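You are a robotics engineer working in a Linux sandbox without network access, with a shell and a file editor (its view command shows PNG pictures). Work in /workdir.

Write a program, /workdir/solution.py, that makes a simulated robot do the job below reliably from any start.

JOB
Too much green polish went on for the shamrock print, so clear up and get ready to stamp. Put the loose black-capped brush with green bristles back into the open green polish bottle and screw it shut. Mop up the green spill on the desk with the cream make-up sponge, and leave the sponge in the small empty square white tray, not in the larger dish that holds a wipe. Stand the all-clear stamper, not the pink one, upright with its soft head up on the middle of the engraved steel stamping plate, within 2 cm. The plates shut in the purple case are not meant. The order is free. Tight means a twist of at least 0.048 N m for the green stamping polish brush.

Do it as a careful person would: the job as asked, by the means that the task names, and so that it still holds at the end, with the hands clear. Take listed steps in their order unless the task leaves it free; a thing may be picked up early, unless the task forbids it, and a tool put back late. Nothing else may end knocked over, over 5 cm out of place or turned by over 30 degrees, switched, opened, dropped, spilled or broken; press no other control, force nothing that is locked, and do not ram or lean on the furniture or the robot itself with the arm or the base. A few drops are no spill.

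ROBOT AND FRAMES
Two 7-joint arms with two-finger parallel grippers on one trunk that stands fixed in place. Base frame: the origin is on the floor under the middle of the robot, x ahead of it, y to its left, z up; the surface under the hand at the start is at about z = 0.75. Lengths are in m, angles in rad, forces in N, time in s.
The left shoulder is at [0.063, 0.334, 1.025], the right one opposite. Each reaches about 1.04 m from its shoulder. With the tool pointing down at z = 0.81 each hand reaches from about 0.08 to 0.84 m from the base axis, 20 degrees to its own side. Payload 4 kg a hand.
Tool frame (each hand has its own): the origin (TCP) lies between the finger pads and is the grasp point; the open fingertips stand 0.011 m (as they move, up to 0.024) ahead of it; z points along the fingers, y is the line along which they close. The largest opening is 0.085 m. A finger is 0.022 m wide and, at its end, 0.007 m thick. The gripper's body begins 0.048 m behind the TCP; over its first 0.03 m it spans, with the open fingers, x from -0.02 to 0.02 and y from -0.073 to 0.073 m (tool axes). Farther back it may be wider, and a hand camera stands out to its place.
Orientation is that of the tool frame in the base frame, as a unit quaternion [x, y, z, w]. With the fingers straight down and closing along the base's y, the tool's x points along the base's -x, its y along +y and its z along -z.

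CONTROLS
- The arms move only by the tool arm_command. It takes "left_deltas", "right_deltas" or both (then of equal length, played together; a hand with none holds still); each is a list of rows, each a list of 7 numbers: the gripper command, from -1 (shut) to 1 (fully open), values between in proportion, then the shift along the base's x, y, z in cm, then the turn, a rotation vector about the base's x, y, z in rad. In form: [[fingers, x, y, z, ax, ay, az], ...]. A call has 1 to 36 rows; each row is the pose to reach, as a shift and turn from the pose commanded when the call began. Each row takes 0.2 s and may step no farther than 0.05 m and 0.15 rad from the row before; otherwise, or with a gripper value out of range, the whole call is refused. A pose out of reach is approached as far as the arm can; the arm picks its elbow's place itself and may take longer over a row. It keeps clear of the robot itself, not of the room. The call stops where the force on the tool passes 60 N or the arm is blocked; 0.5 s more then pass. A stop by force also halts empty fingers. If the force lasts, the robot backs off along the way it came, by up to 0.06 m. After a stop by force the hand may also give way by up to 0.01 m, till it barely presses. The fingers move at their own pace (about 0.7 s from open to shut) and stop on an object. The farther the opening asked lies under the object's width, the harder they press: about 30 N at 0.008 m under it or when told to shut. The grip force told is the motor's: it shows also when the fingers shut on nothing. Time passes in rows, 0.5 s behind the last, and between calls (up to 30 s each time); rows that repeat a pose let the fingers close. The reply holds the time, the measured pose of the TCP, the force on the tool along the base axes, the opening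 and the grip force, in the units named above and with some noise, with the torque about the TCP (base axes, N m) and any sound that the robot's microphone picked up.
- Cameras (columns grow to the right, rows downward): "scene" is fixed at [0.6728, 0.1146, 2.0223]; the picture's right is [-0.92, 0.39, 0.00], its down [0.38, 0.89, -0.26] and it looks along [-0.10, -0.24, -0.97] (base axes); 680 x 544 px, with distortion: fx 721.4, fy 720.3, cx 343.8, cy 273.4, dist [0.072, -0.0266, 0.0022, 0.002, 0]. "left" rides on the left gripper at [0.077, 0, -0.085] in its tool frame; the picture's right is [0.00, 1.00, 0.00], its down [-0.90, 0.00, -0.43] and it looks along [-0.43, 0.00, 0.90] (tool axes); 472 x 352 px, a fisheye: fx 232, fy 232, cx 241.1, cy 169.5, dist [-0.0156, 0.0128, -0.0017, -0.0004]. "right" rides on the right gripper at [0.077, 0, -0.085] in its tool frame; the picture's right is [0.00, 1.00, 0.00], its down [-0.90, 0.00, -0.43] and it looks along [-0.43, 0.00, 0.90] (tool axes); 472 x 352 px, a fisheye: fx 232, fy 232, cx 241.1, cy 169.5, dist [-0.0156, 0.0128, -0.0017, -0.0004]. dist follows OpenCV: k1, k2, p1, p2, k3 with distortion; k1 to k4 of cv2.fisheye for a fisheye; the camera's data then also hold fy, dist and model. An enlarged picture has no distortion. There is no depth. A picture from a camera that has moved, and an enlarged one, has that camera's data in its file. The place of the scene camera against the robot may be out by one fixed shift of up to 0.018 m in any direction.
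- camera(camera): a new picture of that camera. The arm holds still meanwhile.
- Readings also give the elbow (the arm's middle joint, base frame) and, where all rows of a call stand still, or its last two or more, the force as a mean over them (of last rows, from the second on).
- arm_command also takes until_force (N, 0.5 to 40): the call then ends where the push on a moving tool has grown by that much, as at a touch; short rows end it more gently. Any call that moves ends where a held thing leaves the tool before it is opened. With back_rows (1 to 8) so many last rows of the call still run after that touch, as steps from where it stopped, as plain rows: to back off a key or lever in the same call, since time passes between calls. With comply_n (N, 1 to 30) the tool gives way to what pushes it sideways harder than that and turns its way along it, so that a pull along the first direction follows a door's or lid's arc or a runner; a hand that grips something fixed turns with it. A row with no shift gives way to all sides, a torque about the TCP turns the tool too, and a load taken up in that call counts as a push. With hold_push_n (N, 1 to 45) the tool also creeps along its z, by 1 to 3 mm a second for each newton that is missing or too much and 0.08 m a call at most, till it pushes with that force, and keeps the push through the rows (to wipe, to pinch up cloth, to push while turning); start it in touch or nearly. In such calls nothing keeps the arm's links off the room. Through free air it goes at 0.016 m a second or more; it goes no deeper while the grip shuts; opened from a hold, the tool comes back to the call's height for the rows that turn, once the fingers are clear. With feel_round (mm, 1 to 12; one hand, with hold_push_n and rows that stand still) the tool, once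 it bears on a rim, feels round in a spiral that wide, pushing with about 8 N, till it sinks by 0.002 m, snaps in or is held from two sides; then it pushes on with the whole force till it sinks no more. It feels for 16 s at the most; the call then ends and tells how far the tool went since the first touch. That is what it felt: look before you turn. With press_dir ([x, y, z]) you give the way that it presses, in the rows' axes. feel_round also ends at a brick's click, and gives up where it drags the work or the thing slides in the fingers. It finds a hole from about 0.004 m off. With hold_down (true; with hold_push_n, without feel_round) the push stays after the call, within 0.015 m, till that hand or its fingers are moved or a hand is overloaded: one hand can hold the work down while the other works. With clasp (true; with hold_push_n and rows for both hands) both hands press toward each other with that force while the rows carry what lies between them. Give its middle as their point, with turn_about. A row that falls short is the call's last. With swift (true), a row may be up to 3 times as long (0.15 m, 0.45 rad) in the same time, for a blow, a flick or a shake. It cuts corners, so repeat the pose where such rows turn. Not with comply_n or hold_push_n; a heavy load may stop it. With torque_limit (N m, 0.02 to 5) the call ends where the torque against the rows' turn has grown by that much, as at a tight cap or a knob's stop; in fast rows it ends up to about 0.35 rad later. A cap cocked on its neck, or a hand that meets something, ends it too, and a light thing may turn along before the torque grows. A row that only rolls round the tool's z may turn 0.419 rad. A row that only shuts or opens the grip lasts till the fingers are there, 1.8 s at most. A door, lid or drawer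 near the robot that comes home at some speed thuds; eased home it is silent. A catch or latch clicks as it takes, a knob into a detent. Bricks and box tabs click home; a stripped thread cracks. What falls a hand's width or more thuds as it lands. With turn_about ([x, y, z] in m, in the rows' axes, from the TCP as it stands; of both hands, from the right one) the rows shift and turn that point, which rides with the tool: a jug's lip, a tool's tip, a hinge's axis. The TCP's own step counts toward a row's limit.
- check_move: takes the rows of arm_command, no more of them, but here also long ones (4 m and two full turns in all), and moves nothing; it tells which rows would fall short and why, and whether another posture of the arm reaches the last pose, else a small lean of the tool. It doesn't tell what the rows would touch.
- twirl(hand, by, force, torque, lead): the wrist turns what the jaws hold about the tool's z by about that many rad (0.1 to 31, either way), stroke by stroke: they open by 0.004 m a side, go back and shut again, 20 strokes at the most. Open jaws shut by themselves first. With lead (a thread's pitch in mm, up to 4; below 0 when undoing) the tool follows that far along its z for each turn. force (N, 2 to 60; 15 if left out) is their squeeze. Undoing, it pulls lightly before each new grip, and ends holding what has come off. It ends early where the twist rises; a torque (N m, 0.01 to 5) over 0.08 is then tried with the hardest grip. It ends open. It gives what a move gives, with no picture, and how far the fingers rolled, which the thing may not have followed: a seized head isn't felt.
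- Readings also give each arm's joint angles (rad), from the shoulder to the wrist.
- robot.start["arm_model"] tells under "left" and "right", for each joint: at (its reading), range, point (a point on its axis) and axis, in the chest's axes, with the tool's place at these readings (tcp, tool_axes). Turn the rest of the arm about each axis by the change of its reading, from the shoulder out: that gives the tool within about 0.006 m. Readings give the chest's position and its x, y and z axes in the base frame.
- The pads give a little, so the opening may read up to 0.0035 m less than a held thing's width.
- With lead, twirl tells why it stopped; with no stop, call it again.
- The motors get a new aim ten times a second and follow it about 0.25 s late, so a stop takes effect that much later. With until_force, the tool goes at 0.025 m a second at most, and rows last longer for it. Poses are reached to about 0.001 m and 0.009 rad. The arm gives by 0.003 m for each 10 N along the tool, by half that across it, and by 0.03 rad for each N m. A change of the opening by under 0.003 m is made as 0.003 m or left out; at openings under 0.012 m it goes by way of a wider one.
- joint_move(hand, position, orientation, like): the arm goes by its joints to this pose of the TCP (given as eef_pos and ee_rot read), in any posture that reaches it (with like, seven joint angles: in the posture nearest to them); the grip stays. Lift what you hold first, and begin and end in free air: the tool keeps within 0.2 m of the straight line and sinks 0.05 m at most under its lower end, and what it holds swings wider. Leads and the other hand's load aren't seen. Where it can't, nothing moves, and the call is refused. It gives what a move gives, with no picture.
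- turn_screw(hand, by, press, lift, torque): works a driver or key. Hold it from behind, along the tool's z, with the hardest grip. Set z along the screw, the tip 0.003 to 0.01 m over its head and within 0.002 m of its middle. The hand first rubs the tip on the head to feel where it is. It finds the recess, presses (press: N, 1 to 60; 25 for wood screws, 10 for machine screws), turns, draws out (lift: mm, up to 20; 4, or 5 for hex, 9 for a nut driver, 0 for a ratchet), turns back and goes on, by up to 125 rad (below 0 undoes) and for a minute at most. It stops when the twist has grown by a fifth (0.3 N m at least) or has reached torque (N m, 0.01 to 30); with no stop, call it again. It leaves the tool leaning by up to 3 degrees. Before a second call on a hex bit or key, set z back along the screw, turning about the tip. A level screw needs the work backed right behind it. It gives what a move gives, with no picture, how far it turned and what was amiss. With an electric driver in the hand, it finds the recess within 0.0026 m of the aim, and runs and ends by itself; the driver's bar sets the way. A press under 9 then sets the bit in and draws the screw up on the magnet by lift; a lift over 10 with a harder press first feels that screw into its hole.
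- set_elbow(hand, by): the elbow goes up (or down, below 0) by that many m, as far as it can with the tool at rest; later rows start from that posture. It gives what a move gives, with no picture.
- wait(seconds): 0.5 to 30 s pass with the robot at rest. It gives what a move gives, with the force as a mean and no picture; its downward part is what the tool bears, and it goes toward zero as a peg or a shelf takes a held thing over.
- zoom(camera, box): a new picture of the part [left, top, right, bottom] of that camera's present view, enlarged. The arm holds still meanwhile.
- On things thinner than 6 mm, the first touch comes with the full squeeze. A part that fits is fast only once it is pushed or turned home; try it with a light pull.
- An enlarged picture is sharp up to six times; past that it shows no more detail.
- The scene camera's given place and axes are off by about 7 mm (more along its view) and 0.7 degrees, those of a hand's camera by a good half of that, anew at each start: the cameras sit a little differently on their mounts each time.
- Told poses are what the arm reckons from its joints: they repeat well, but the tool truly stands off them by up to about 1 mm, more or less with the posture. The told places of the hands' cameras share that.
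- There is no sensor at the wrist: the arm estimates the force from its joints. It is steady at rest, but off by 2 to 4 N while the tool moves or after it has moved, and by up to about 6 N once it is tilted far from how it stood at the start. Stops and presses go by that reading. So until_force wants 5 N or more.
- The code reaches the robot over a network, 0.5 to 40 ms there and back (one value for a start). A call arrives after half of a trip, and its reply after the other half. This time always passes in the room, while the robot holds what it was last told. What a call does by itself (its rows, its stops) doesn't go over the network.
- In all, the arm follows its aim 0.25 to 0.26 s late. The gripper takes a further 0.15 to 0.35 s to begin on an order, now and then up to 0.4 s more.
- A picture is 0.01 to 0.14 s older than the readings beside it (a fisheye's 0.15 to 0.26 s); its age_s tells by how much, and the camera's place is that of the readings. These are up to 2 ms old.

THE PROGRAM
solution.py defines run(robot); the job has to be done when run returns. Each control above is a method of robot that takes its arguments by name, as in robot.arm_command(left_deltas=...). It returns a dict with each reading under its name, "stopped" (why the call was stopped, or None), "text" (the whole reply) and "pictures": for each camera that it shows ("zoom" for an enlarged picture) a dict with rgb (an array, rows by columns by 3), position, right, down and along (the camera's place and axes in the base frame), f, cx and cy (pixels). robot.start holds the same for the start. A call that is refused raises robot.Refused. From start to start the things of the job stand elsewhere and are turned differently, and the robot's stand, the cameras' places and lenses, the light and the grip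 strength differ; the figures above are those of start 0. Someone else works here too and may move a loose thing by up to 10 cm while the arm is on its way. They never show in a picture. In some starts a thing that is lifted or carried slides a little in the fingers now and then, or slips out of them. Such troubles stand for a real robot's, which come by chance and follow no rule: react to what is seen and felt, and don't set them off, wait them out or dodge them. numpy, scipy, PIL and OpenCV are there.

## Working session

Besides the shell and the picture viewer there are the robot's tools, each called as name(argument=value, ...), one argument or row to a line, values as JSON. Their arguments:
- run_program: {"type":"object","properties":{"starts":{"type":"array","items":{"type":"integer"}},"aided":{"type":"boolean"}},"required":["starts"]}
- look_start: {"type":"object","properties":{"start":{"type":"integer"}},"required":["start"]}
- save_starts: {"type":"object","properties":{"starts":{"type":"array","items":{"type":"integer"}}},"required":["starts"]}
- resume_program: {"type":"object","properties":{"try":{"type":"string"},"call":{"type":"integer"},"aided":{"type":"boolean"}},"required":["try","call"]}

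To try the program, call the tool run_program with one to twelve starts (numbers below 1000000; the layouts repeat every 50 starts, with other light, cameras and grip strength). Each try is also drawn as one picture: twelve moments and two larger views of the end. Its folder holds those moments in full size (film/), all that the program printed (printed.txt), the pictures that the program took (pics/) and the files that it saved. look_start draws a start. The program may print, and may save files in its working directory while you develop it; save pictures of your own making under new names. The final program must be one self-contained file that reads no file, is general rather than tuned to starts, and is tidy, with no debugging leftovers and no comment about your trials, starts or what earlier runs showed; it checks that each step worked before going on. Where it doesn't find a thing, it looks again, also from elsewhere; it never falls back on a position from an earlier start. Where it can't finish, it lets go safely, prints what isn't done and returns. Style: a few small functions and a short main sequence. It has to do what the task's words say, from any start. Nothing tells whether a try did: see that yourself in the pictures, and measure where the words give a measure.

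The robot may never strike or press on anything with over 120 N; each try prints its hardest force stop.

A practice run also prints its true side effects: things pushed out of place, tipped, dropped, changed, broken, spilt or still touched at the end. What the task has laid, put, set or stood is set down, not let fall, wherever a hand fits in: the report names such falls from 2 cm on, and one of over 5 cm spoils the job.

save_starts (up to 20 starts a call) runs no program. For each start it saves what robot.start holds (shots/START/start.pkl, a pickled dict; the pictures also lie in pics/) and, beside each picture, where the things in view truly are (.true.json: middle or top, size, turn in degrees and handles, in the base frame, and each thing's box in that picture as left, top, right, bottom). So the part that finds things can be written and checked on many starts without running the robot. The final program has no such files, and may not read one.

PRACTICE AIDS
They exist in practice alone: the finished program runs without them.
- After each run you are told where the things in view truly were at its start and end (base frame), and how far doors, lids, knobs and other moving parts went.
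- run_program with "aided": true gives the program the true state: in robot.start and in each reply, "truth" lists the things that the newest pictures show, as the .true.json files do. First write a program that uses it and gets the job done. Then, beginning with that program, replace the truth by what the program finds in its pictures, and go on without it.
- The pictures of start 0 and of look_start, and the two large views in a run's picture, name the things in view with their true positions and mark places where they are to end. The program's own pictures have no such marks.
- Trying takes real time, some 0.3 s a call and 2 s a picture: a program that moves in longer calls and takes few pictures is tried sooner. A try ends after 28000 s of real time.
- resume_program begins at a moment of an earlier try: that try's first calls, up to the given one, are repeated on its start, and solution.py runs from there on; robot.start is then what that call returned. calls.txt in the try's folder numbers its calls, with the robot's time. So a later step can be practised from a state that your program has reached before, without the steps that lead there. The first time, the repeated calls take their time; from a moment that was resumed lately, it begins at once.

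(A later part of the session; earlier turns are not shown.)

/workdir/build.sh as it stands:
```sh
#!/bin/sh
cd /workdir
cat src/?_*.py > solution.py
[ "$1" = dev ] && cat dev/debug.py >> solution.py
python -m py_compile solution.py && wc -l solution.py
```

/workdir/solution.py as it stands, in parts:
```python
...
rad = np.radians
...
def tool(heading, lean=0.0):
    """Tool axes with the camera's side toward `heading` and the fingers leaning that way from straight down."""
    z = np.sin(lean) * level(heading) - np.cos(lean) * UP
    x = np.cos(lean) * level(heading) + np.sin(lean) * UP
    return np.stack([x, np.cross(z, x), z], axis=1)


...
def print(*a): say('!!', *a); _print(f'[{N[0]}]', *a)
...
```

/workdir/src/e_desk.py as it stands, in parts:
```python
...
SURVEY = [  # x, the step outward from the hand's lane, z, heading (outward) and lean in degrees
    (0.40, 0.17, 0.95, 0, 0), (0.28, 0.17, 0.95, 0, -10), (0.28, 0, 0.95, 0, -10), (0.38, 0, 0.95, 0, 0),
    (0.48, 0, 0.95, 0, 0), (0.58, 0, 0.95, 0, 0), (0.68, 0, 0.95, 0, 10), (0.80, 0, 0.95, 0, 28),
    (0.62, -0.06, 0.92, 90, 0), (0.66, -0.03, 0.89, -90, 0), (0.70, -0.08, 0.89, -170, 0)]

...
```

```bash
cd /workdir && cat src/a_geom.py src/b_view.py src/d_hand.py
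```

```text
"""Mop up the green spill, close the green polish and stand the clear stamper on the plate.

The right hand does the work; the left one lends its camera.
"""
from contextlib import suppress
from itertools import combinations, product

import cv2
import numpy as np
from scipy.optimize import least_squares, minimize
from scipy.spatial.transform import Rotation

UP = np.array([0.0, 0.0, 1.0])
STILL = (np.zeros(3), np.zeros(3))                          # a row with no shift and no turn
rad = np.radians

# Heights and sizes, in m.
DESK, MAT, PLATE = 0.750, 0.752, 0.754
HOVER, HIGH = 0.85, 0.94                                    # a hand passes over all on the mat, and on the desk
WORK_AREA = (np.array([0.6, -0.1]), 0.42)                   # middle and half width
MAT_AREA = (np.array([0.72, -0.1]), 0.3)
BRUSH_LENGTH, CAP_LENGTH, CAP_RADIUS = 0.048, 0.028, 0.0076
MOUTH, CAP_LOOSE, CAP_SHUT = 0.034, 0.056, 0.052            # above the bottle's foot
SPONGE_SIZE = np.array([0.042, 0.029, 0.022])
PLATE_SIZE = np.array([0.122, 0.062])                       # along the middle of its rim
BULK = {"bottle": (0.014, 0.810), "stamper": (0.017, 0.803), "brush": (0.026, 0.770),
        "sponge": (0.026, 0.776), "tray": (0.042, 0.762)}   # radius and top


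class Trouble(Exception):
    """A step did not work as it should."""


# ---------------------------------------------------------------- geometry

def level(angle):
    return np.array([np.cos(angle), np.sin(angle), 0.0])


def bearing(vector):
    return np.arctan2(vector[1], vector[0])


def wrap(angle):
    return (angle + np.pi) % (2 * np.pi) - np.pi


def turn(rotvec):
    return Rotation.from_rotvec(rotvec).as_matrix()


def at_height(point, z):
    return np.array([point[0], point[1], z])


def apart(a, b):
    """Level distance between points."""
    return np.linalg.norm(np.asarray(a)[..., :2] - np.asarray(b)[..., :2], axis=-1)


def grid(middle, half, step, z):
    """Points of a level square; rows run along x and columns along y."""
    line = step * np.arange(-round(half / step), round(half / step) + 1)
    x, y = np.meshgrid(middle[0] + line, middle[1] + line, indexing="ij")
    return np.stack([x, y, np.full_like(x, z)], axis=-1)


def outside(points, pose, size, corner=0.0):
    """How far points lie outside a rounded rectangle at pose (x, y, angle); below 0 inside."""
    over = np.abs((points - at_height(pose, 0)) @ turn(pose[2] * UP))[..., :2] - np.asarray(size) / 2 + corner
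    return np.linalg.norm(np.maximum(over, 0), axis=-1) + np.minimum(over.max(axis=-1), 0) - corner


def swing_to(start, end):
    """Rotation vector of the shortest turn from one unit vector to another."""
    axis = np.cross(start, end)
    return axis * np.arctan2(np.linalg.norm(axis), start @ end) / max(np.linalg.norm(axis), 1e-9)


def tool(heading, lean=0.0):
    """Tool axes with the camera's side toward `heading` and the fingers leaning that way from straight down."""
    z = np.sin(lean) * level(heading) - np.cos(lean) * UP
    x = np.cos(lean) * level(heading) + np.sin(lean) * UP
    return np.stack([x, np.cross(z, x), z], axis=1)


def heading_and_swing(rot):
    swing = swing_to(-UP, rot[:, 2])
    return bearing(turn(-swing) @ rot[:, 0]), swing


def first(options, trouble):
    for option in options:
        return option
    raise Trouble(trouble)


# ---------------------------------------------------------------- pictures

class View:
    """A hand camera's picture. `mount` is that camera's shared correction (shift and turn)."""

    def __init__(self, picture, mount):
        self.picture, self.mount = picture, mount
        self.rgb = picture["rgb"].astype(np.float32)
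        self.fisheye = picture.get("model") == "fisheye"
        self.middle = np.array([picture["cx"], picture["cy"]])

    def pose(self):
        axes = np.stack([self.picture[name] for name in ("right", "down", "along")], axis=1)
        return self.picture["position"] + axes @ self.mount[:3], axes @ turn(self.mount[3:])

    def project(self, points):
        place, axes = self.pose()
        local = (np.asarray(points) - place) @ axes
        off = np.maximum(np.hypot(local[..., 0], local[..., 1]), 1e-9)
        angle = np.arctan2(off, local[..., 2])
        if self.fisheye:
            radius = angle * np.polyval([*self.picture["dist"][::-1], 1.0], angle ** 2)
        else:
            radius = np.tan(np.minimum(angle, 1.5))
        return self.middle + local[..., :2] * (self.picture["f"] * radius / off)[..., None]

    def ground(self, pixels, z):
        """Where the rays through these pixels meet the height z."""
        flat = (pixels - self.middle) / self.picture["f"]
        if self.fisheye:
            flat = cv2.fisheye.undistortPoints(flat[None], np.eye(3), np.array(self.picture["dist"]))[0]
        place, axes = self.pose()
        rays = np.c_[flat, np.ones(len(flat))] @ axes.T
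        return place + rays * (z - place[2]) / rays[:, 2:]

    def sample(self, image, points):
        """The image's values at a grid of points; NaN off the picture, at the lens's edge and near the fingers."""
        pixels = self.project(points).astype(np.float32)
        values = cv2.remap(image, pixels, None, cv2.INTER_LINEAR, borderValue=np.nan)
        if self.fisheye:
            off = pixels - self.middle
            values[(np.hypot(off[..., 0], off[..., 1]) > 225) | (off[..., 1] > 22)] = np.nan
        return values


def blur(image, sigma):
    return cv2.GaussianBlur(image, (0, 0), sigma)


def brightness(view):
    return np.log(view.rgb.mean(axis=2) + 10)


def merged(views, colour, points):
    """The views' median of a colour at these points."""
    layers = np.ma.masked_invalid([view.sample(colour(view), points) for view in views])
    return np.ma.median(layers, axis=0).filled(0).astype(np.float32)


def pattern_matches(views):
    """Pairs of pixels, in two views each, that show the same bit of the mat's pattern."""
    step = 0.001
    points = grid(*MAT_AREA, step, MAT)
    tops = [view.sample(brightness(view), points) for view in views]
    tops = [blur(top, 1.2) - blur(top, 4) for top in tops]
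    matches = []
    for (a, top_a), (b, top_b) in combinations(zip(views, tops), 2):
        both = cv2.erode(np.isfinite(top_a + top_b).astype(np.uint8), np.ones((9, 9)))
        one, other = (np.clip(128 + 400 * np.nan_to_num(top), 0, 255).astype(np.uint8) for top in (top_a, top_b))
        here = cv2.goodFeaturesToTrack(one, 80, 0.15, 12, mask=both, blockSize=7)
        if here is None:
            continue
        there = cv2.calcOpticalFlowPyrLK(one, other, here, None, maxLevel=2)[0]
        back = cv2.calcOpticalFlowPyrLK(other, one, there, None, maxLevel=2)[0]
        good = np.linalg.norm(back - here, axis=2)[:, 0] < 0.3
        if good.sum() >= 8:
            here, there = (points[0, 0] + step * np.pad(p[good, 0, ::-1], ((0, 0), (0, 1))) for p in (here, there))
            matches.append((a, a.project(here), b, b.project(there)))
    return matches


def calibrate(views, mounts):
    """Correct the cameras' mounts in place, so that all views agree on the mat's pattern."""
    def misfit(values, matches):
        mounts[:] = values.reshape(mounts.shape)
        gaps = [(a.ground(here, MAT) - b.ground(there, MAT))[:, :2].ravel() for a, here, b, there in matches]
        return np.concatenate([*gaps, 0.02 * values])

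    for scale in (0.001, 0.0004):
        best = least_squares(misfit, mounts.flatten(), args=(pattern_matches(views),),
                             loss="cauchy", f_scale=scale, x_scale=0.005, ftol=1e-4)
        mounts[:] = best.x.reshape(mounts.shape)


# ---------------------------------------------------------------- hands

class Hand:
    OPEN, FINGERTIPS = 0.085, 0.024          # the widest gap, and the shut fingers' tips ahead of the TCP
    WRIST, REACH = 0.3095, (0.245, 0.72)     # the wrist behind the TCP, and its span from the shoulder

    def __init__(self, robot, side, readings, mount):
        self.robot, self.side, self.readings, self.mount = robot, side, readings, mount
        self.outward = 1 if side == "left" else -1
        self.shoulder = np.array([0.063, 0.334 * self.outward, 1.025])
        self.gap = self.OPEN
        self.slipped = False                 # whether the thing taken last has left the fingers
        self.lens = robot.start["pictures"][side]
        self.lens_place = (self.lens["position"] - self.pos) @ self.rot
        self.lens_axes = {name: self.lens[name] @ self.rot for name in ("right", "down", "along")}

    def read(self, name):
        return self.readings[f"{self.side}_{name}"]

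    @property
    def pos(self):
        return np.array(self.read("eef_pos"))

    @property
    def rot(self):
        return Rotation.from_quat(self.read("ee_rot")).as_matrix()

    def call(self, name, **arguments):
        """Use a control; gives why it was stopped, if it was."""
        try:
            reply = getattr(self.robot, name)(**arguments)
        except self.robot.Refused as refusal:
            raise Trouble(f"the robot refused: {refusal}")
        self.readings.update(reply)
        if "left the tool" in (reply["stopped"] or ""):
            self.slipped = True
            raise Trouble("the held thing slipped out of the fingers")
        return reply["stopped"]

    def play(self, steps, **options):
        """Play (shift, turn) rows from the present pose, with the present gap."""
        fingers = float(np.clip(2 * self.gap / self.OPEN - 1, -1, 1))
        rows = [[fingers, *map(float, 100 * np.asarray(shift)), *map(float, spin)] for shift, spin in steps]
        return self.call("arm_command", **{f"{self.side}_deltas": rows}, **options)

    def reaches(self, pos, rot):
        return self.REACH[0] < np.linalg.norm(pos - self.WRIST * rot[:, 2] - self.shoulder) < self.REACH[1]

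    def between(self, start, end, step):
        """Poses from start to end, turning the way round that keeps the last joint within its range."""
        (heading0, swing0), (heading1, swing1) = heading_and_swing(start[1]), heading_and_swing(end[1])
        spin = wrap(heading1 + 0.5 * self.outward) - wrap(heading0 + 0.5 * self.outward)
        count = max(np.linalg.norm(end[0] - start[0]) / step, (abs(spin) + np.linalg.norm(swing1 - swing0)) / 0.13)
        return [(start[0] + t * (end[0] - start[0]), turn(swing0 + t * (swing1 - swing0)) @ tool(heading0 + t * spin))
                for t in np.linspace(0, 1, int(count) + 2)[1:]]

    def go(self, pos, rot, step, **options):
        poses = self.between((self.pos, self.rot), (pos, rot), step) + [(pos, rot)]
        for at in range(0, len(poses), 22):
            stopped = self.play([(p - self.pos, Rotation.from_matrix(r @ self.rot.T).as_rotvec())
                                 for p, r in poses[at:at + 22]], **options)
            if stopped:
                return stopped

    def move(self, pos, rot=None, step=0.04):
        """Go to a pose through free air."""
        rot = self.rot if rot is None else rot
        for _ in range(3):
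            stopped = self.go(pos, rot, step)
            if stopped:
                raise Trouble(stopped)
            if np.linalg.norm(self.pos - pos) < 0.003 and Rotation.from_matrix(self.rot @ rot.T).magnitude() < 0.03:
                return
        raise Trouble(f"the {self.side} hand can't reach {np.round(pos, 2)}")

    def rise(self, z, step=0.02):
        if self.pos[2] < z - 0.003:
            self.move(at_height(self.pos, z), step=step)

    def lower(self, pos, force=7):
        """Go gently down to pos; gives how far above it something stopped the hand."""
        rot = self.rot
        for _ in range(2):
            if not self.go(pos, rot, 0.005, until_force=force) or self.pos[2] < pos[2] + 0.001:
                break
        return self.pos[2] - pos[2]

    def grip(self, gap):
        self.gap = gap
        self.play([STILL] * 2)
        return self.read("opening")

    def holds(self):
        return not self.slipped and self.read("opening") > 0.005 and self.read("grip_force") > 0.8

    def park(self):
        self.rise(HOVER)
        self.move(np.array([0.34, 0.44 * self.outward, 1.05]), tool(-0.3 * self.outward))

    def unfold(self):
        """Take up the posture that the other moves start from."""
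        rot = Rotation.from_matrix(tool(-0.3 * self.outward)).as_quat().tolist()
        self.call("joint_move", hand=self.side, position=[0.42, 0.27 * self.outward, 1.02], orientation=rot,
                  like=[0, 0.4, -0.3, 1.5, 0.1, 1.3, 0])
        self.park()

    def picture(self):
        return View(self.robot.camera(camera=self.side)["pictures"][self.side], self.mount)

    def zoom(self, point, half):
        """An enlarged picture of what lies within `half` of a point."""
        place = self.pos + self.rot @ self.lens_place
        axes = {name: self.rot @ axis for name, axis in self.lens_axes.items()}
        middle = View({**self.lens, **axes, "position": place}, self.mount).project(point)
        size = min(self.lens["f"] * half / np.linalg.norm(point - place), 170)
        u, v = np.clip(middle, size, np.array(self.lens["rgb"].shape[1::-1]) - size)
        box = [int(u - size), int(v - size), int(u + size), int(v + size)]
        return View(self.robot.zoom(camera=self.side, box=box)["pictures"]["zoom"], self.mount)


def hand_balls(pos, rot, gap):
    """Middles and radii of balls that cover the hand."""
    balls = [(0, 0, -0.08, 0.04), (0, 0, -0.14, 0.04), (0, 0, -0.22, 0.05), (-0.04, 0, -0.095, 0.028),
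             (0.078, 0, -0.1, 0.03), (0.06, 0, -0.15, 0.045)]
    for side in (1, -1):
        balls += [(0, side * (gap / 2 + 0.003), 0.014, 0.013), (0, side * (gap / 2 + 0.006), -0.005, 0.014),
                  (0, side * (gap / 2 + 0.013), -0.025, 0.018), (0, side * 0.048, -0.06, 0.025)]
    balls = np.array(balls)
    return pos + balls[:, :3] @ rot.T, balls[:, 3]
```

```bash
cd /workdir && cat src/c_find.py
```

```text
# ---------------------------------------------------------------- colours, from 0 to 1

def ramp(value, low, high):
    return np.clip((value - low) / (high - low), 0, 1)


def green(view):
    r, g, b = blur(view.rgb, 0.7).transpose(2, 0, 1)
    teal = 0.4 * np.maximum(b - r, 0)
    return ramp((g - np.maximum(r, b) - teal) / (g + 25), 0.06, 0.2)


def lightness(view):
    """Brightness as a share of the picture's white."""
    grey = blur(view.rgb.max(axis=2), 1.0)
    return grey / np.percentile(grey, 90)


def black(view):
    return 1 - ramp(lightness(view), 0.18, 0.36)


def tint(view):
    """How much redder, and how much bluer, than the picture's white each pixel is."""
    r, g, b = np.log(blur(view.rgb, 1.0 if view.fisheye else 2.0) + 10).transpose(2, 0, 1)
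    white = g > np.percentile(g, 60)
    return [each - np.median(each[white]) for each in (r - g, b - g)]


def cream(view):
    red, blue = tint(view)
    return ramp(red, 0.012, 0.028) * ramp(-red, -0.12, -0.09) * ramp(-blue, 0.002, 0.012) * (lightness(view) > 0.4)


def coloured(view):
    return ramp(np.hypot(*tint(view)), 0.1, 0.2)


def green_film(view):
    """Even thin polish on the desk."""
    return ramp(-np.maximum(*tint(view)), 0.015, 0.045)


# ---------------------------------------------------------------- shapes: (colour, corners), front part first

def rings(start, axis, profile):
    """Points of a round thing; `profile` lists (distance along its axis, radius)."""
    circle = np.array([level(a) for a in rad(np.arange(0, 360, 15))]) @ turn(swing_to(-UP, axis)).T
    return np.concatenate([start + along * axis + radius * circle for along, radius in profile])


def cap_points(top, axis):
    return rings(top, axis, [(0.0, 0.007), (0.002, CAP_RADIUS), (CAP_LENGTH, CAP_RADIUS)])


def stem_points(top, axis):
    return rings(top, axis, [(CAP_LENGTH, 0.002), (BRUSH_LENGTH - 0.002, 0.002)])


def lying_brush(pose):
    """pose: x and y of its middle, and the way that the bristles point."""
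    axis = level(pose[2])
    top = at_height(pose, MAT + 0.001 + CAP_RADIUS) - axis * BRUSH_LENGTH / 2
    return [(black, cap_points(top, axis)), (green, stem_points(top, axis))]


def hanging_brush(pose):
    """pose: x, y and z of the bristles' tip, and the tilt about x and y."""
    axis = turn([pose[3], pose[4], 0]) @ -UP
    top = pose[:3] - BRUSH_LENGTH * axis
    return [(None, cap_points(top, axis)), (green, stem_points(top, axis))]


def open_bottle(pose):
    """pose: x, y and z of its foot."""
    profile = [(-0.004, 0.0112), (-0.024, 0.0112), (-0.027, 0.009), (-0.029, 0.004)]
    return [(green, rings(pose, -UP, profile))]


def capped_bottle(pose):
    """pose: x and y, the height of the cap's top above the mat, and the cap's shift in x and y."""
    return [(black, cap_points(cap_top(pose), -UP)), *open_bottle(at_height(pose, MAT))]


def cap_top(bottle):
    return at_height(bottle[:2] + bottle[3:], MAT + bottle[2])


def lying_sponge(pose):
    """pose: x, y and the way of its long side."""
    corners = np.array(list(product((-0.5, 0.5), (-0.5, 0.5), (0, 1)))) * SPONGE_SIZE
    return [(cream, at_height(pose, DESK) + corners @ turn(pose[2] * UP).T)]


def silhouette(view, points):
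    """The share of each pixel that the hull of these points covers."""
    hull = cv2.convexHull(np.clip(view.project(points) * 16, -1e5, 1e5).astype(np.int32))
    return cv2.fillConvexPoly(np.zeros(view.rgb.shape[:2], np.uint8), hull, 255, cv2.LINE_AA, 4) / np.float32(255)


def stem_line(views, brush, foot):
    """The hanging brush's tip and axis, from its stem's middle line in two views; `brush` is its rough pose."""
    around = rings(brush[:3], turn([*brush[3:], 0]) @ UP, [(-0.003, 0.005), (0.026, 0.005)])
    bottle = rings(foot, UP, [(0, 0.013), (0.027, 0.013), (0.035, 0.006)])
    normals, offsets = [], []
    for view in views:
        pixels = np.argwhere(green(view) * silhouette(view, around) - silhouette(view, bottle) > 0.5)[:, ::-1]
        if len(pixels) < 80:
            raise Trouble("the brush can't be seen in the fingers")
        middle, place = pixels.mean(axis=0), view.pose()[0]
        along = np.linalg.svd(pixels - middle, full_matrices=False)[2][0]
        normals.append(np.cross(*view.ground(np.array([middle, middle + 20 * along]), 0) - place))
        offsets.append(normals[-1] @ place)
    axis = np.cross(*normals)
    return np.linalg.solve([*normals, UP], [*offsets, brush[2]]), -np.sign(axis[2]) * axis / np.linalg.norm(axis)


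def fit(views, shape, guesses, steps):
    """The pose near the guesses where the shape's parts cover their colours best, and the worst part's cover."""
    maps = [{colour: blur(colour(view), 1.5) for colour, _ in shape(guesses[0]) if colour} for view in views]

    def cover(pose):
        found = []
        for view, colours in zip(views, maps):
            free = np.ones(view.rgb.shape[:2], np.float32)
            for colour, points in shape(pose):
                part = silhouette(view, points) * free
                free -= part
                if colour:
                    found.append(((part * colours[colour]).sum(), part.sum() + 1))
        return np.array(found)

    def cost(pose):
        return -(cover(pose) @ [1, -0.5]).sum()

    pose = min(guesses, key=cost)
    for size in (1.0, 0.3):
        simplex = pose + size * np.vstack([np.zeros(len(pose)), np.diag(steps)])
        pose = minimize(cost, pose, method="Nelder-Mead",
                        options={"initial_simplex": simplex, "xatol": 2e-4, "fatol": 1, "maxfev": 400}).x
    covered, whole = cover(pose).T
    return pose, (covered / whole).min()


# ---------------------------------------------------------------- finding things

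def blobs(views, colour, near, half, z, area, thick=0.001):
    """Middles of a colour's patches at height z that are at least `thick`; full ones of about that area first."""
    step = 0.001
    points = grid(near, half, step, z)
    seen = merged(views, colour, points)
    mask = cv2.morphologyEx((seen > 0.45).astype(np.uint8), cv2.MORPH_CLOSE, np.ones((3, 3)))
    mask = cv2.morphologyEx(mask, cv2.MORPH_OPEN, np.ones((round(thick / step),) * 2))
    found = []
    for outline in cv2.findContours(mask, cv2.RETR_EXTERNAL, cv2.CHAIN_APPROX_SIMPLE)[0]:
        inside = cv2.fillConvexPoly(np.zeros_like(mask), cv2.convexHull(outline), 1) > 0
        misfit = abs(np.log(inside.sum() * step ** 2 / area))
        if misfit < 1.3:
            found.append((misfit - 3 * seen[inside].mean(), points[inside].mean(axis=0)))
    return [middle for _, middle in sorted(found, key=lambda each: each[0])]


def rims(views, near, half, z, size, corner, angles, least):
    """Poses of pale rims at height z round a rounded rectangle that score `least` or more, the best first."""
    step = 0.0012 if views[0].fisheye else 0.0005
    points = grid(near, half, step, z)
    edges = []
    for view in views:
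        dx, dy = np.gradient(view.sample(blur(brightness(view), 0.5 if view.fisheye else 1.0), points), step * 1000)
        dx, dy = np.array([dx, dy]) / np.sqrt(dx ** 2 + dy ** 2 + 0.015 ** 2)
        edges.append([dx, dy, dx ** 2 - dy ** 2, 2 * dx * dy])
    edges = np.nansum(edges, axis=0) / np.maximum(np.isfinite(edges).sum(axis=0), min(3, len(views)))
    local = grid([0, 0], np.hypot(*size) / 2 + 0.005, step, 0)
    scores = []
    for angle in angles:
        off = outside(local, [0, 0, angle], size, corner)
        nx, ny = np.gradient(off, step)
        ridge, band = -off * np.exp(-(off / 0.0016) ** 2), np.exp(-(off / 0.003) ** 2)
        ridge, band = 0.2 * ridge / np.abs(ridge).sum(), 0.8 * band / band.sum()
        ideal = [ridge * nx, ridge * ny, band * (nx ** 2 - ny ** 2), band * 2 * nx * ny]
        scores.append(sum(cv2.filter2D(seen.astype(np.float32), -1, kernel, borderType=cv2.BORDER_CONSTANT)
                          for seen, kernel in zip(edges, ideal)))
    best, way = np.max(scores, axis=0), np.argmax(scores, axis=0)
    peaks = np.argwhere((best == cv2.dilate(best, np.ones((round(0.04 / step),) * 2))) & (best >= least))
    return [np.r_[points[i, j, :2], angles[way[i, j]]] for i, j in sorted(peaks, key=lambda p: -best[tuple(p)])]


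def fitted(views, shape, guess_lists, steps, least=0.55):
    """The shape's poses, one from each list of guesses, that the views bear out."""
    fits = [fit(views, shape, guesses, steps) for guesses in guess_lists[:3]]
    return [pose for pose, cover in fits if cover > least]


def find_sponge(views, near, half):
    patches = blobs(views, cream, near, half, DESK + 0.016, 1.3e-3, thick=0.011)
    if views[0].fisheye:
        return patches
    guesses = [[at_height(patch, way) for way in rad(np.arange(0, 180, 20))] for patch in patches]
    return fitted(views, lying_sponge, guesses, [0.003, 0.003, 0.15], least=0.7)


def find_brush(views, near, half):
    stems = blobs(views, green, near, half, MAT + 0.009, 8e-5)
    if views[0].fisheye:
        return stems
    guesses = [[at_height(stem - 0.014 * level(way), way) for way in rad(np.arange(0, 360, 10))] for stem in stems]
    return fitted(views, lying_brush, guesses, [0.002, 0.002, 0.05], least=0.4)


def find_bottle(views, near, half):
    """Poses as for capped_bottle, with a height of 0 where there is no cap."""
    patches = blobs(views, green, near, half, MAT + 0.018, 4e-4)
    if views[0].fisheye:
        return patches
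    feet = [grid(patch, 0.008, 0.004, MAT).reshape(-1, 3) for patch in patches]
    guesses = [[np.r_[foot[:2], CAP_LOOSE, 0, 0] for foot in each] for each in feet]
    capped = [pose for pose in fitted(views, capped_bottle, guesses, [0.002] * 5)
              if pose[2] > MOUTH and np.hypot(*pose[3:]) < 0.008]
    return capped or [np.r_[foot[:2], 0, 0, 0] for foot in fitted(views, open_bottle, feet, [0.002] * 3)]


def find_stamper(views, near, half):
    """The clear stamper's collar is a pale ring, unlike a glass cup's dark one, with no colour below it."""
    def pale_ring(pose):
        points = grid(pose, 0.016, 0.0005, MAT + 0.04)
        light, radius = merged(views, lightness, points), apart(points, pose)
        return light[abs(radius - 0.0145) < 0.0015].mean() > 0.82 * light[radius < 0.01].mean()

    found = rims(views, near, half, MAT + 0.04, (0.0295, 0.0295), 0.01475, [0.0], 0.25 if views[0].fisheye else 0.38)
    return [pose for pose in found
            if pale_ring(pose) and merged(views, coloured, grid(pose, 0.012, 0.001, MAT + 0.01)).mean() < 0.15]


def find_tray(views, near, half):
    """A pale square of the tray's size that isn't the wipe in its larger dish."""
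    least, angles = 0.25 if views[0].fisheye else 0.42, rad(np.arange(0, 90, 4))
    return [pose for pose in rims(views, near, half, DESK + 0.011, (0.058, 0.058), 0.006, angles, least)[:12]
            if np.percentile(merged(views, lightness, grid(pose, 0.02, 0.002, DESK)), 20) > 0.45
            and not rims(views, pose, 0.07, DESK + 0.008, (0.083, 0.083), 0.008, angles, 0.48)]


def find_plate(views, near, half):
    least, angles = 0.3 if views[0].fisheye else 0.4, rad(np.arange(0, 180, 3))
    return rims(views, near, half, PLATE, PLATE_SIZE, 0.004, angles, least)


FINDERS = {"sponge": find_sponge, "brush": find_brush, "bottle": find_bottle,
           "stamper": find_stamper, "tray": find_tray, "plate": find_plate}
```

```bash
cd /workdir && cat src/f_jobs.py; cat dev/debug.py; cat sum.py; cat last.sh
```

```text
# ---------------------------------------------------------------- the spill

SPONGE_GRIP = DESK + 0.032      # height of the TCP when the held sponge just rests on the desk


def spill_marks(desk, spill, backs):
    """Points of the desk about the spill that are still green."""
    points = grid(spill, 0.05, 0.0005, DESK)
    views = [desk.look(spill, 0.055, back, SPONGE_GRIP + 0.04) for back in backs]
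    marks = np.any([view.sample(green_film(view), points) > 0.5 for view in views], axis=0)
    return points[cv2.morphologyEx(marks.astype(np.uint8), cv2.MORPH_OPEN, np.ones((2, 2))) > 0]


def dab(desk, marks, rot):
    """Press the sponge on the marks, on as many at a time as it covers."""
    way, marks = bearing(rot[:, 0]), marks[::1 + len(marks) // 600]
    for _ in range(3):
        covers = [outside(marks, [*mark[:2], way], SPONGE_SIZE[:2] - 0.006) < 0 for mark in marks]
        under = max(covers, key=np.sum)
        spot = marks[under].mean(axis=0)
        desk.carry(at_height(spot, SPONGE_GRIP + 0.012), rot)
        desk.right.lower(at_height(spot, SPONGE_GRIP - 0.004), force=9)
        desk.right.call("wait", seconds=1.5)
        desk.right.rise(SPONGE_GRIP + 0.012)
        marks = marks[~under]
        if not len(marks):
            break


def take_sponge(desk):
    """Grip the sponge lightly across its width; gives the hand's lean."""
    sponge = desk.locate("sponge")
    pos = at_height(sponge, SPONGE_GRIP)
    ways = sorted(sponge[2] + rad([0, 180]), key=lambda way: abs(wrap(way - 0.5)))
    way, lean = first(((way, lean * sign) for lean in LEANS[:7] for way in ways for sign in (1, -1)
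                       if desk.fits(pos, tool(way, lean * sign), 0.05, "sponge")), "no way to grip the sponge")
    desk.take("sponge", pos, tool(way, lean), 0.05, 0.02, 0.021)
    desk.right.rise(SPONGE_GRIP + 0.02)
    return lean


def sponge_in_tray(desk):
    tray = desk.locate("tray")
    corners = lying_sponge(desk.locate("sponge"))[0][1]
    return outside(corners, tray, (0.06, 0.06)).max() < 0


def mop_spill(desk):
    if desk.mopped and sponge_in_tray(desk):
        return
    tray = desk.locate("tray")
    if "spill" not in desk.known:
        desk.known["spill"] = first(blobs(desk.views, green, *WORK_AREA, DESK, 1.3e-3), "the spill can't be found")
    spill = at_height(desk.known["spill"], DESK)
    lean = take_sponge(desk)
    for _ in range(8):
        marks = spill_marks(desk, spill, [0.075])
        if not len(marks):
            marks = spill_marks(desk, spill, [0.055])
        if not len(marks):
            desk.mopped = True
            break
        dab(desk, marks, tool(bearing(spill - desk.right.shoulder), lean))
    view = desk.look(at_height(tray, DESK), 0.06, 0.07, SPONGE_GRIP + 0.04)
    tray = desk.known["tray"] = first(find_tray([view], tray, 0.06), "the tray is gone from its place")
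    pos = at_height(tray, SPONGE_GRIP + 0.02)
    ways = sorted(tray[2] + rad([0, 90, 180, 270]), key=lambda way: abs(wrap(way - 0.5)))
    desk.carry(pos, first((tool(way, lean) for way in ways if desk.right.reaches(pos, tool(way, lean))),
                          "the tray is out of reach"))
    desk.set_down(SPONGE_GRIP + 0.001, 0.036)
    if not sponge_in_tray(desk):
        raise Trouble("the sponge doesn't lie in the tray")
    if not desk.mopped:
        raise Trouble("some polish is still on the desk")


# ---------------------------------------------------------------- the brush and the bottle

SLANT = rad(55)     # gripped at this lean, the brush hangs straight when the hand leans 35 degrees the other way
TIP_SEATED = MAT + CAP_LOOSE - BRUSH_LENGTH
CAP_GRIP = 0.061    # the TCP above the bottle's foot while it turns the cap


def slanted_grip(desk, brush):
    """The hand's pose for taking the lying brush by its cap from behind."""
    pos = at_height(brush, desk.floor(brush) + 0.0245) - (BRUSH_LENGTH / 2 + 0.002) * level(brush[2])
    return pos, tool(brush[2], SLANT)


def turn_brush(desk, brush):
    """Lay the brush on the mat with its bristles pointing away from the robot."""
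    def grip(pose, flip, lean):
        cap = at_height(pose, 0) - (BRUSH_LENGTH - CAP_LENGTH) / 2 * level(pose[2])
        height = desk.floor(pose) + 0.0255 + 0.011 * abs(np.sin(lean))
        return cap + height * UP - np.tan(lean) * 0.018 * level(pose[2] + flip), tool(pose[2] + flip, lean)

    grips = [(flip, lean * sign) for lean in LEANS[:8] for flip in (0, np.pi) for sign in (1, -1)
             if desk.fits(*grip(brush, flip, lean * sign), 0.036, "brush")][:4]
    goals = (np.r_[spot[:2], way] for spot in desk.free_spots(brush, "brush") for way in rad([-30, 0, 30, -55, 60]))
    goal, how = first(((goal, how) for goal in goals for how in grips
                       if desk.fits(*grip(goal, *how), 0.036, "brush") and abs(wrap(goal[2] + how[0] - 0.5)) < 2.6
                       and all(desk.fits(*slanted_grip(desk, goal + [0, 0, off]), 0.045, "brush")
                               for off in (-0.2, 0.2))), "no place to turn the brush")
    desk.take("brush", *grip(brush, *how), 0.036, 0, 0.0158)
    pos, rot = grip(goal, *how)
    desk.right.rise(pos[2] + 0.012)
    desk.carry(pos + 0.012 * UP, rot)
    desk.set_down(pos[2], 0.032)
    desk.known["brush"] = goal


def take_brush(desk):
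    """Grip the brush at a slant; gives its tip and axis in the tool's frame."""
    for _ in range(3):
        brush = desk.locate("brush")
        pos, rot = slanted_grip(desk, brush)
        if desk.fits(pos, rot, 0.036, "brush"):
            desk.take("brush", pos, rot, 0.036, 0, 0.0158)
            tip = at_height(brush, desk.floor(brush) + CAP_RADIUS) + BRUSH_LENGTH / 2 * level(brush[2])
            return (tip - pos) @ rot, level(brush[2]) @ rot
        turn_brush(desk, brush)
    raise Trouble("the brush won't lie so that it can be taken")


def insertion_poses(desk, mouth, tip):
    """The right hand's axes for hanging the brush in the bottle, and the left hand's pose for a view across that."""
    def in_sight(way):
        return desk.room(mouth - 0.02 * UP + np.outer([0.04, 0.06, 0.08], level(way) + 0.4 * UP), 0.012, "bottle") > 0

    for way, side in product(rad([-140, 175, -120, 155, -100, -70]), rad([110, 90, 130, 70, 150])):
        rot = tool(way, SLANT - np.pi / 2)
        watch = at_height(mouth + 0.25 * level(side), 0.885), tool(side + np.pi, rad(60))
        wrist = watch[0] - Hand.WRIST * watch[1][:, 2]
        if (abs(np.sin(way - side)) > 0.7 and in_sight(way) and in_sight(side) and wrist[0] > 0.28
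                and desk.left.reaches(*watch) and desk.left.reaches(watch[0] + 0.1 * UP, watch[1])
                and all(desk.fits(mouth + up * UP - rot @ tip, rot, 0.036, "bottle") for up in (-0.026, 0.03))):
            return rot, watch
    raise Trouble("no way to bring the brush to the bottle")


def see_brush_and_bottle(desk, mouth, tip, axis):
    """Both cameras' measure of the bottle's mouth, and of the held brush's tip and axis in the tool's frame."""
    hand = desk.right
    views = [each.zoom(mouth + 0.003 * UP, 0.045) for each in (hand, desk.left)]
    foot, cover = fit(views, open_bottle, list(grid(mouth, 0.012, 0.006, MAT).reshape(-1, 3)), [0.002] * 3)
    if cover < 0.55:
        raise Trouble("the bottle is gone from its place")
    guesses = []
    for swing, along, across in product(rad(np.arange(-24, 25, 6)), (-0.004, 0, 0.004), (-0.003, 0, 0.003)):
        rot = hand.rot @ turn([0, swing, 0])
        point = hand.pos + rot @ (tip + along * axis + across * np.cross(axis, [0, 1, 0]))
        guesses.append(np.r_[point, swing_to(-UP, rot @ axis)[:2]])
    brush, _ = fit(views, lambda pose: [(None, open_bottle(foot)[0][1]), *hanging_brush(pose)], guesses,
                   [0.001, 0.001, 0.002, 0.05, 0.05])
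    tip, axis = stem_line(views, brush, foot)
    if apart(tip, brush) > 0.005 or axis[2] > -0.8:
        raise Trouble("the brush hangs askew in the fingers")
    return at_height(foot, MAT + MOUTH), (tip - hand.pos) @ hand.rot, axis @ hand.rot


def dip_brush(desk, mouth, tip, axis):
    """Line the hanging brush up with the bottle by sight and lower it in; gives its tip in the tool's frame."""
    hand = desk.right
    for _ in range(8):
        mouth, tip, axis = see_brush_and_bottle(desk, mouth, tip, axis)
        desk.known["bottle"][:2] = mouth[:2]
        off, tilt = hand.pos + hand.rot @ tip - mouth, swing_to(hand.rot @ axis, -UP)
        if apart(off, [0, 0]) < 0.0012 and off[2] < 0.014 and np.linalg.norm(tilt) < rad(4):
            if hand.lower(at_height(mouth, TIP_SEATED - 0.002) - hand.rot @ tip, force=6) < 0.018:
                return tip
            hand.rise(mouth[2] + 0.01 - (hand.rot @ tip)[2], step=0.005)
        else:
            rot = turn(tilt * 0.7 * (np.linalg.norm(tilt) > rad(3))) @ hand.rot
            hand.move(mouth + 0.01 * UP - rot @ tip, rot, step=0.008)
    raise Trouble("the brush won't go into the bottle")


def insert_brush(desk):
    hand = desk.right
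    tip, axis = take_brush(desk)
    mouth = at_height(desk.known["bottle"], MAT + MOUTH)
    rot, watch = insertion_poses(desk, mouth, tip)
    hand.rise(HOVER + 0.015)
    hand.move(mouth + 0.028 * UP - rot @ tip, rot, step=0.015)
    desk.left.move(watch[0] + 0.1 * UP, watch[1])
    desk.left.move(*watch)
    tip = dip_brush(desk, mouth, tip, axis)
    for _ in range(3):      # the cap may rest on the neck's rim; from here on the bottle would cling to it
        if (hand.pos + hand.rot @ tip)[2] > TIP_SEATED + 0.0015:
            hand.play([STILL] * 3, hold_push_n=6, feel_round=4, press_dir=[0, 0, -1])
    desk.release(0.036)
    del desk.known["brush"]
    desk.left.move(watch[0] + 0.1 * UP)
    desk.left.park()


def shift_upright(desk, name, goal, z, width):
    """Move a round thing upright to `goal`, with the TCP at z above its foot."""
    start = desk.known[name]
    ends = [at_height(point, desk.floor(point) + z) for point in (start, goal)]
    outward = bearing(max(ends, key=lambda end: apart(end, desk.right.shoulder)) - desk.right.shoulder)
    way, lean = first(((way, lean) for lean in LEANS for way in outward + rad([0, 25, -25, 50, -50, 90, -90])
                       if all(desk.fits(end, tool(way, lean), width + 0.02, name) for end in ends)),
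                      f"no way to grip the {name}")
    rot, back = tool(way, lean), 0.01 * np.tan(lean) * level(way)
    desk.take(name, ends[0] - back, rot, width + 0.02, 0, width)
    desk.right.rise(PLATE + z + 0.015, step=0.005)
    desk.carry(at_height(goal, PLATE + z + 0.015) - back, rot)
    desk.set_down(ends[1][2] - 0.0005, width + 0.016)


def can_twist_at(desk, point, margin):
    pos = at_height(point, HOVER)
    return (desk.right.reaches(pos + margin * level(bearing(pos - desk.right.shoulder)), tool(0))
            and all(desk.fits(at_height(point, MAT + CAP_GRIP), tool(way), 0.03, "bottle") for way in range(6)))


def wound_back(desk, bottle):
    """The hand's axes at the start of a stroke."""
    return tool(bearing(at_height(bottle, 0) - desk.right.shoulder) + rad(130))


def feel_cap(desk, bottle):
    """The height of the cap's top above the mat, felt with the shut fingers."""
    hand, lowest = desk.right, CAP_SHUT - 0.004
    hand.move(at_height(bottle, HOVER), wound_back(desk, bottle))
    hand.grip(0)
    height = lowest + hand.lower(at_height(bottle, MAT + lowest + Hand.FINGERTIPS), force=6)
    hand.rise(HOVER)
    if height < lowest + 0.001:
        raise Trouble("the fingers missed the cap")
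    return height


def twist_cap(desk, bottle, anchor):
    """One stroke clockwise, pressing down so that the mat holds the bottle; it is steered back to `anchor`."""
    hand = desk.right
    desk.take("bottle", at_height(cap_top(bottle), MAT + CAP_GRIP), wound_back(desk, bottle), 0.032, 0, 0.0158)
    steer = np.clip(at_height(anchor - bottle, 0), -0.008, 0.008)
    rows = [(steer * min(row / 30, 1), -0.14 * np.clip(row - 2, 0, 32) * UP) for row in range(36)]
    stopped = hand.play(rows, hold_push_n=23)
    desk.release(0.032)
    if stopped:
        raise Trouble(stopped)


def screw_shut(desk):
    """Turn until the cap is down and a stroke ends against the stop, with the bottle turning along on the mat."""
    anchor = bottle = desk.locate("bottle")
    height = feel_cap(desk, bottle)
    for _ in range(8):
        twist_cap(desk, bottle, anchor)
        bottle = desk.locate("bottle")
        before, height = height, feel_cap(desk, bottle)
        if np.hypot(*bottle[3:]) > 0.002:
            raise Trouble("the cap is jammed to one side of the neck")
        if height < CAP_SHUT + 0.0013 and before - height < 0.0008:
            return
    raise Trouble("the cap won't screw down")


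def close_bottle(desk):
    bottle = desk.locate("bottle")
    if not bottle[2]:
        insert_brush(desk)
        bottle = desk.locate("bottle")
        if not bottle[2]:
            raise Trouble("the brush isn't in the bottle")
    if not desk.tight:
        if desk.bottle_home is None:
            desk.bottle_home = bottle
        if not can_twist_at(desk, bottle, 0.005):
            spots = (spot for spot in desk.free_spots(bottle, "bottle") if can_twist_at(desk, spot, 0.025))
            shift_upright(desk, "bottle", first(spots, "no place to screw the bottle shut"), 0.03, 0.026)
        screw_shut(desk)
        desk.tight = True
    if desk.bottle_home is not None and apart(desk.known["bottle"], desk.bottle_home) > 0.015:
        shift_upright(desk, "bottle", desk.bottle_home, 0.03, 0.026)
        if apart(desk.locate("bottle"), desk.bottle_home) > 0.015:
            raise Trouble("the bottle isn't back in its place")
    desk.bottle_home = None


# ---------------------------------------------------------------- the stamper

def stand_stamper(desk):
    for _ in range(3):
        plate = desk.locate("plate")
        if apart(desk.locate("stamper"), plate) < 0.008:
            return
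        if desk.room(at_height(plate, PLATE)[None], BULK["stamper"][0], "stamper") < 0:
            raise Trouble("something else lies on the middle of the plate")
        shift_upright(desk, "stamper", plate, 0.032, 0.032)
    raise Trouble("the stamper won't stay on the middle of the plate")


# ---------------------------------------------------------------- the job

def get_bearings(desk):
    desk.left.unfold()
    desk.right.unfold()
    desk.survey()
    calibrate(desk.views, desk.mounts)


def attempt(desk, step, *arguments, tries=4):
    """Run a step; after trouble, let go safely and try again. Gives what went wrong last, or None."""
    trouble = None
    for _ in range(tries):
        try:
            if trouble or desk.held:
                desk.let_go()
            step(desk, *arguments)
            return None
        except Trouble as error:
            trouble = str(error)
            print(f"{step.__name__}: {trouble}")
    return trouble


def run(robot):
    desk = Desk(robot)
    if attempt(desk, get_bearings):
        print("Nothing is done: the desk couldn't be looked over.")
        return
    for name in ("plate", "stamper", "bottle", "brush"):
        attempt(desk, Desk.locate, name, tries=1)
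    for _ in range(2):      # the second round looks everything over and puts right what is amiss
        troubles = {"mopping up and leaving the sponge in the tray": attempt(desk, mop_spill),
                    "shutting the polish": attempt(desk, close_bottle),
                    "standing the stamper on the plate": attempt(desk, stand_stamper)}
    attempt(desk, Desk.let_go)
    for job, trouble in troubles.items():
        if trouble:
            print(f"Not done: {job} ({trouble}).")


# ================= development only
import pickle, time, traceback, copy
np.set_printoptions(precision=4, suppress=True, linewidth=200)
LOG = []; TRUTH = {}; N = [0]; LINES = []; DESKS = []; KEY = []
NAMES = {'stamping polish bottle': 'bottle', 'green stamping polish brush': 'brush', 'nail stamper': 'stamper',
         'bead tray': 'tray', 'make-up sponge': 'sponge', 'spring stamping plate': 'plate'}
_print = print
def say(*a): LINES.append(f'[{N[0]}] ' + ' '.join(map(str, a)))
def print(*a): say('!!', *a); _print(f'[{N[0]}]', *a)
def note(reply):
    for t in reply.get('truth') or []:
        n = NAMES.get(t['name']); c = t.get('centre')
        if not n: continue
        if n == 'bottle' and c[0] > 0.86 and 0.773 < c[2] < 0.777 and (n not in TRUTH or np.linalg.norm(np.subtract(TRUTH[n]['centre'], c)) > 0.03): continue
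        if n == 'stamper' and t['foot_top_z'][0] < 0.7505 and t['tilt'] < 5 and (n not in TRUTH or np.linalg.norm(np.subtract(TRUTH[n]['centre'], c)) > 0.02) and t['yaw'] == -90: continue
        if n in TRUTH and np.linalg.norm(np.subtract(TRUTH[n]['centre'], c)) > 0.008 and n != DESKS[0].held and not (n == 'brush' and DESKS[0].held == 'bottle'):
            say(f'** TRUTH {n} moved', TRUTH[n]['centre'], '->', c, 'tilt', t.get('tilt'))
        TRUTH[n] = t
class Spy:
    def __init__(s, r): s.r = r; s.start = r.start; s.Refused = r.Refused
    def __getattr__(s, name):
        def f(**kw):
            reply = getattr(s.r, name)(**kw); N[0] += 1; note(reply)
            if reply.get('stopped') and ('until_force' not in kw or 'grown' not in reply['stopped']) and 'until_force' not in kw or 'heard' in reply['text']:
                say('**', name, reply.get('stopped'), [l for l in reply['text'].split('\n') if 'heard' in l], reply.get('right_eef_pos'))
            if 'hold_push_n' in kw: say('stroke end', reply['right_eef_pos'], reply['right_wrist_force'], reply['right_grip_force'])
            return reply
        return f
def _wrap():
    g = globals()
    def finder(name, f):
        def h(views, near, half):
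            t = time.process_time(); out = f(views, near, half)
            LOG.append(('survey' if views[0].fisheye else 'find', name, [(v.picture, v.mount.copy()) for v in views], np.array(near), half, copy.deepcopy(out), dict(TRUTH), N[0]))
            T = TRUTH.get(name)
            e = [np.round((o[:2] - T['centre'][:2]) * 1000, 1).tolist() if T else o[:2].round(3).tolist() for o in out[:3]]
            extra = (round(float(out[0][2]) * 1000, 1), TRUTH['brush'].get('foot_top_z'), (TRUTH['brush']['yaw'] - T['yaw']) % 360) if out and name == 'bottle' and T and 'brush' in TRUTH and out[0][2] else ''
            say('survey' if views[0].fisheye else 'close', name, e, extra, f'{time.process_time() - t:.1f}s')
            return out
        return h
    for k in list(FINDERS): FINDERS[k] = finder(k, FINDERS[k])
    see = see_brush_and_bottle; fit0 = fit; last = []
    def fit1(views, *a):
        r = fit0(views, *a); last.append((views, r)); del last[:-2]; return r
    def see1(desk, *a):
        try: m, tip, axis = see(desk, *a)
        finally: LOG.append(('insert', [(v.picture, v.mount.copy()) for v in last[-1][0]], [l[1] for l in last], desk.right.pos, desk.right.rot, dict(TRUTH), N[0]))
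        h = desk.right
        say('see off', np.round((h.pos + h.rot @ tip - m) * 1000, 1), 'axis', h.rot @ axis, 'mouth', m, 'cover', [round(float(l[1][1]), 2) for l in last], TRUTH.get('bottle', {}).get('centre'), TRUTH.get('brush', {}).get('centre'), TRUTH.get('brush', {}).get('tilt'))
        return m, tip, axis
    g['fit'] = fit1; g['see_brush_and_bottle'] = see1
    marks, feel = spill_marks, feel_cap
    def marks1(*a):
        m = marks(*a); say('marks mm2', len(m) / 4); return m
    def feel1(*a):
        m = feel(*a); say('felt', round(m * 1000, 2)); return m
    g['spill_marks'], g['feel_cap'] = marks1, feel1
    take, lower, init, cal, zoom = Desk.take, Hand.lower, Desk.__init__, calibrate, Hand.zoom
    def take1(s, name, pos, rot, *a):
        try: take(s, name, pos, rot, *a)
        finally:
            h, sw = heading_and_swing(rot)
            say('take', name, pos, f'heading {np.degrees(h):.0f} lean {np.degrees(np.linalg.norm(sw)):.0f}', s.right.read('opening'), s.right.read('grip_force'), np.round(s.right.read('joint angles'), 1))
    def lower1(s, pos, *a, **k):
        r = lower(s, pos, *a, **k)
        if r > 0.003 and DESKS[0].right.gap > 0 or DESKS[0].held not in (None, 'sponge'): say(f'lower short by {r * 1000:.1f}', np.round((s.pos - pos)[:2] * 1000, 1), s.read('wrist_force'), np.round(s.read('joint angles'), 1))
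        return r
    def zoom1(s, *a):
        v = zoom(s, *a)
        if DESKS[0].held == 'sponge': LOG.append(('mop', 'sponge', [(v.picture, v.mount.copy())], a[0], a[1], None, dict(TRUTH), N[0]))
        return v
    def init1(s, r): init(s, r); DESKS.append(s)
    def cal1(v, m):
        t = time.process_time(); cal(v, m); say('mounts', np.round(m * 1000, 1).tolist(), f'{time.process_time() - t:.1f}s')
    Desk.take, Hand.lower, Desk.__init__, g['calibrate'], Hand.zoom = take1, lower1, init1, cal1, zoom1
_wrap()
_run = run
def run(robot):
    try: _run(Spy(robot))
    except Exception: print(traceback.format_exc())
    finally:
        open('debug.txt', 'w').write('\n'.join(LINES) + '\n')
        pickle.dump(LOG, open('log.pkl', 'wb'))
import sys,glob,re,pickle,numpy as np
for d in sorted(glob.glob(f'/workdir/runs/{sys.argv[1]}_*'),key=lambda d:int(d.split('start')[-1])):
    L=open(d+'/debug.txt').read().split('\n'); g=lambda p:[m for l in L for m in re.findall(p,l)]
    print(d.split('/')[-1],'marks',[int(float(x)) for x in g(r'marks mm2 (\S+)')],'felt',g(r'felt (\S+)'),'strokez',g(r'stroke end \[\S+ \S+ 0\.(\d+)\]'),'sees',len(g('see off')),'cover',min([float(x) for m in g(r'cover \[(\S+), (\S+)\]') for x in m] or [0]),'takes',' '.join(f'{a[:2]}{b}' for a,b in g(r'take (\w+) .* lean (\d+)')),'grip',g(r'take b\w+ .* lean \d+ \S+ (\S+)')[:1])
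    for l in L:
        m=re.search(r'(close|survey) (\w+) (\[.*?\]\]|\[\])',l)
        if m:
            e=eval(m.group(3)); lim=3 if m.group(1)=='close' else 40
            if not e or np.hypot(*e[0])>lim or (m.group(1)=='close' and len(e)>1): print('    ',l[:130])
        elif '**' in l or '!!' in l: print('    ',l[:170])
#!/bin/sh
cd /workdir; d=$(ls -d runs/* | tail -1); echo $d; cut -c1-${1:-200} $d/debug.txt
```

```bash
cd /workdir && sed -i 's/(0.70, -0.08, 0.89, -170, 0)\]/(0.62, -0.03, 0.89, -170, 0)]/' src/e_desk.py && ./build.sh && python - <<'E'
from solution import *
for out,y in((1,0.0),(-1,-0.25)):
    sh=np.array([0.063,0.334*out,1.025])
    print([round(float(np.linalg.norm(np.array([x,y+a*out,z])-0.3095*tool(rad(h)*out,rad(l))[:,2]-sh)),3) for x,a,z,h,l in SURVEY])
E
./build.sh dev
```

```text
1095 solution.py
[0.442, 0.391, 0.488, 0.517, 0.583, 0.659, 0.694, 0.708, 0.712, 0.721, 0.688]
[0.419, 0.365, 0.365, 0.403, 0.486, 0.574, 0.614, 0.63, 0.611, 0.632, 0.595]
1180 solution.py
```

run_program(
  starts=[66],
  aided=true,
)

```text
start 66: the program ran to its end; ended at 643 s after 335 calls; force stops 0; side effects: none; picture: runs/038_start66/film.png
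truly, at the start (base frame, m): stamping polish bottle middle [0.622, -0.06, 0.768], turned 58.0 degrees; make-up sponge middle [0.46, 0.14, 0.761]; bead tray middle [0.481, -0.396, 0.755], turned -70.0 degrees; nail stamper middle [0.669, -0.283, 0.777], turned 91.0 degrees; spring stamping plate middle [0.718, -0.117, 0.753], turned -128.0 degrees; thirty second key middle [0.635, -0.585, 0.829], slid to -0.0 (shut 0.0, open 0.002); emery board middle [0.638, -0.51, 0.752], turned 0.0 degrees; small glass cup middle [0.77, -0.375, 0.765], turned -90.0 degrees; green stamping polish brush middle [0.711, -0.125, 0.762], turned 116.0 degrees; nail curing lamp middle [0.66, -0.63, 0.789], turned -90.0 degrees; clean-up brush middle [0.815, -0.409, 0.754], turned -86.0 degrees; flowered table mat middle [0.705, -0.1, 0.751], turned -90.0 degrees; wipe dish middle [0.69, 0.185, 0.754], turned -86.0 degrees; lint-free wipe middle [0.695, 0.182, 0.755], its own corners [[0.659, 0.211, 0.755], [0.669, 0.152, 0.755], [0.73, 0.154, 0.755], [0.72, 0.213, 0.755]], 100% lying open; sixty second key middle [0.635, -0.675, 0.829], slid to -0.0 (shut 0.0, open 0.002); polish mixer switch middle [0.864, -0.426, 0.794], slid to 0.0 (shut 0.0, open 0.009)
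truly, at the end (base frame, m): stamping polish bottle middle [0.63, -0.06, 0.768], turned -170.0 degrees; make-up sponge middle [0.483, -0.396, 0.765]; bead tray middle [0.481, -0.396, 0.755], turned -70.0 degrees; nail stamper middle [0.72, -0.118, 0.779], turned 91.0 degrees; spring stamping plate middle [0.718, -0.117, 0.753], turned -128.0 degrees; thirty second key middle [0.635, -0.585, 0.829], slid to -0.0 (shut 0.0, open 0.002); purple stand practice nail middle [0.42, -0.72, 0.766], turned -90.0 degrees; emery board middle [0.638, -0.51, 0.752], turned 0.0 degrees; gold stand practice nail middle [0.5, -0.72, 0.766], turned -90.0 degrees; sixty second key middle [0.635, -0.675, 0.829], slid to -0.0 (shut 0.0, open 0.002)
truly, parts that move: thirty second key slides from 0 (shut) to 2 (open) mm: -0 at the start, -0 to -0 on the way, -0 at the end; sixty second key slides from 0 (shut) to 2 (open) mm: -0 at the start, -0 to -0 on the way, -0 at the end; polish mixer switch slides from 0 (shut) to 9 (open) mm: 0 at the start, 0 to 0 on the way, 0 at the end; polish mixer cup slides from 0 (shut) to 3 (open) mm: -0 at the start, -0 to -0 on the way, -0 at the end; remover pump lid turns from 0 (shut) to 150 (open) degrees: 0.1 at the start, 0.1 to 0.1 on the way, 0.1 at the end; plate case lid turns from 0 (shut) to 110 (open) degrees: -0 at the start, -0 to -0 on the way, -0 at the end
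```

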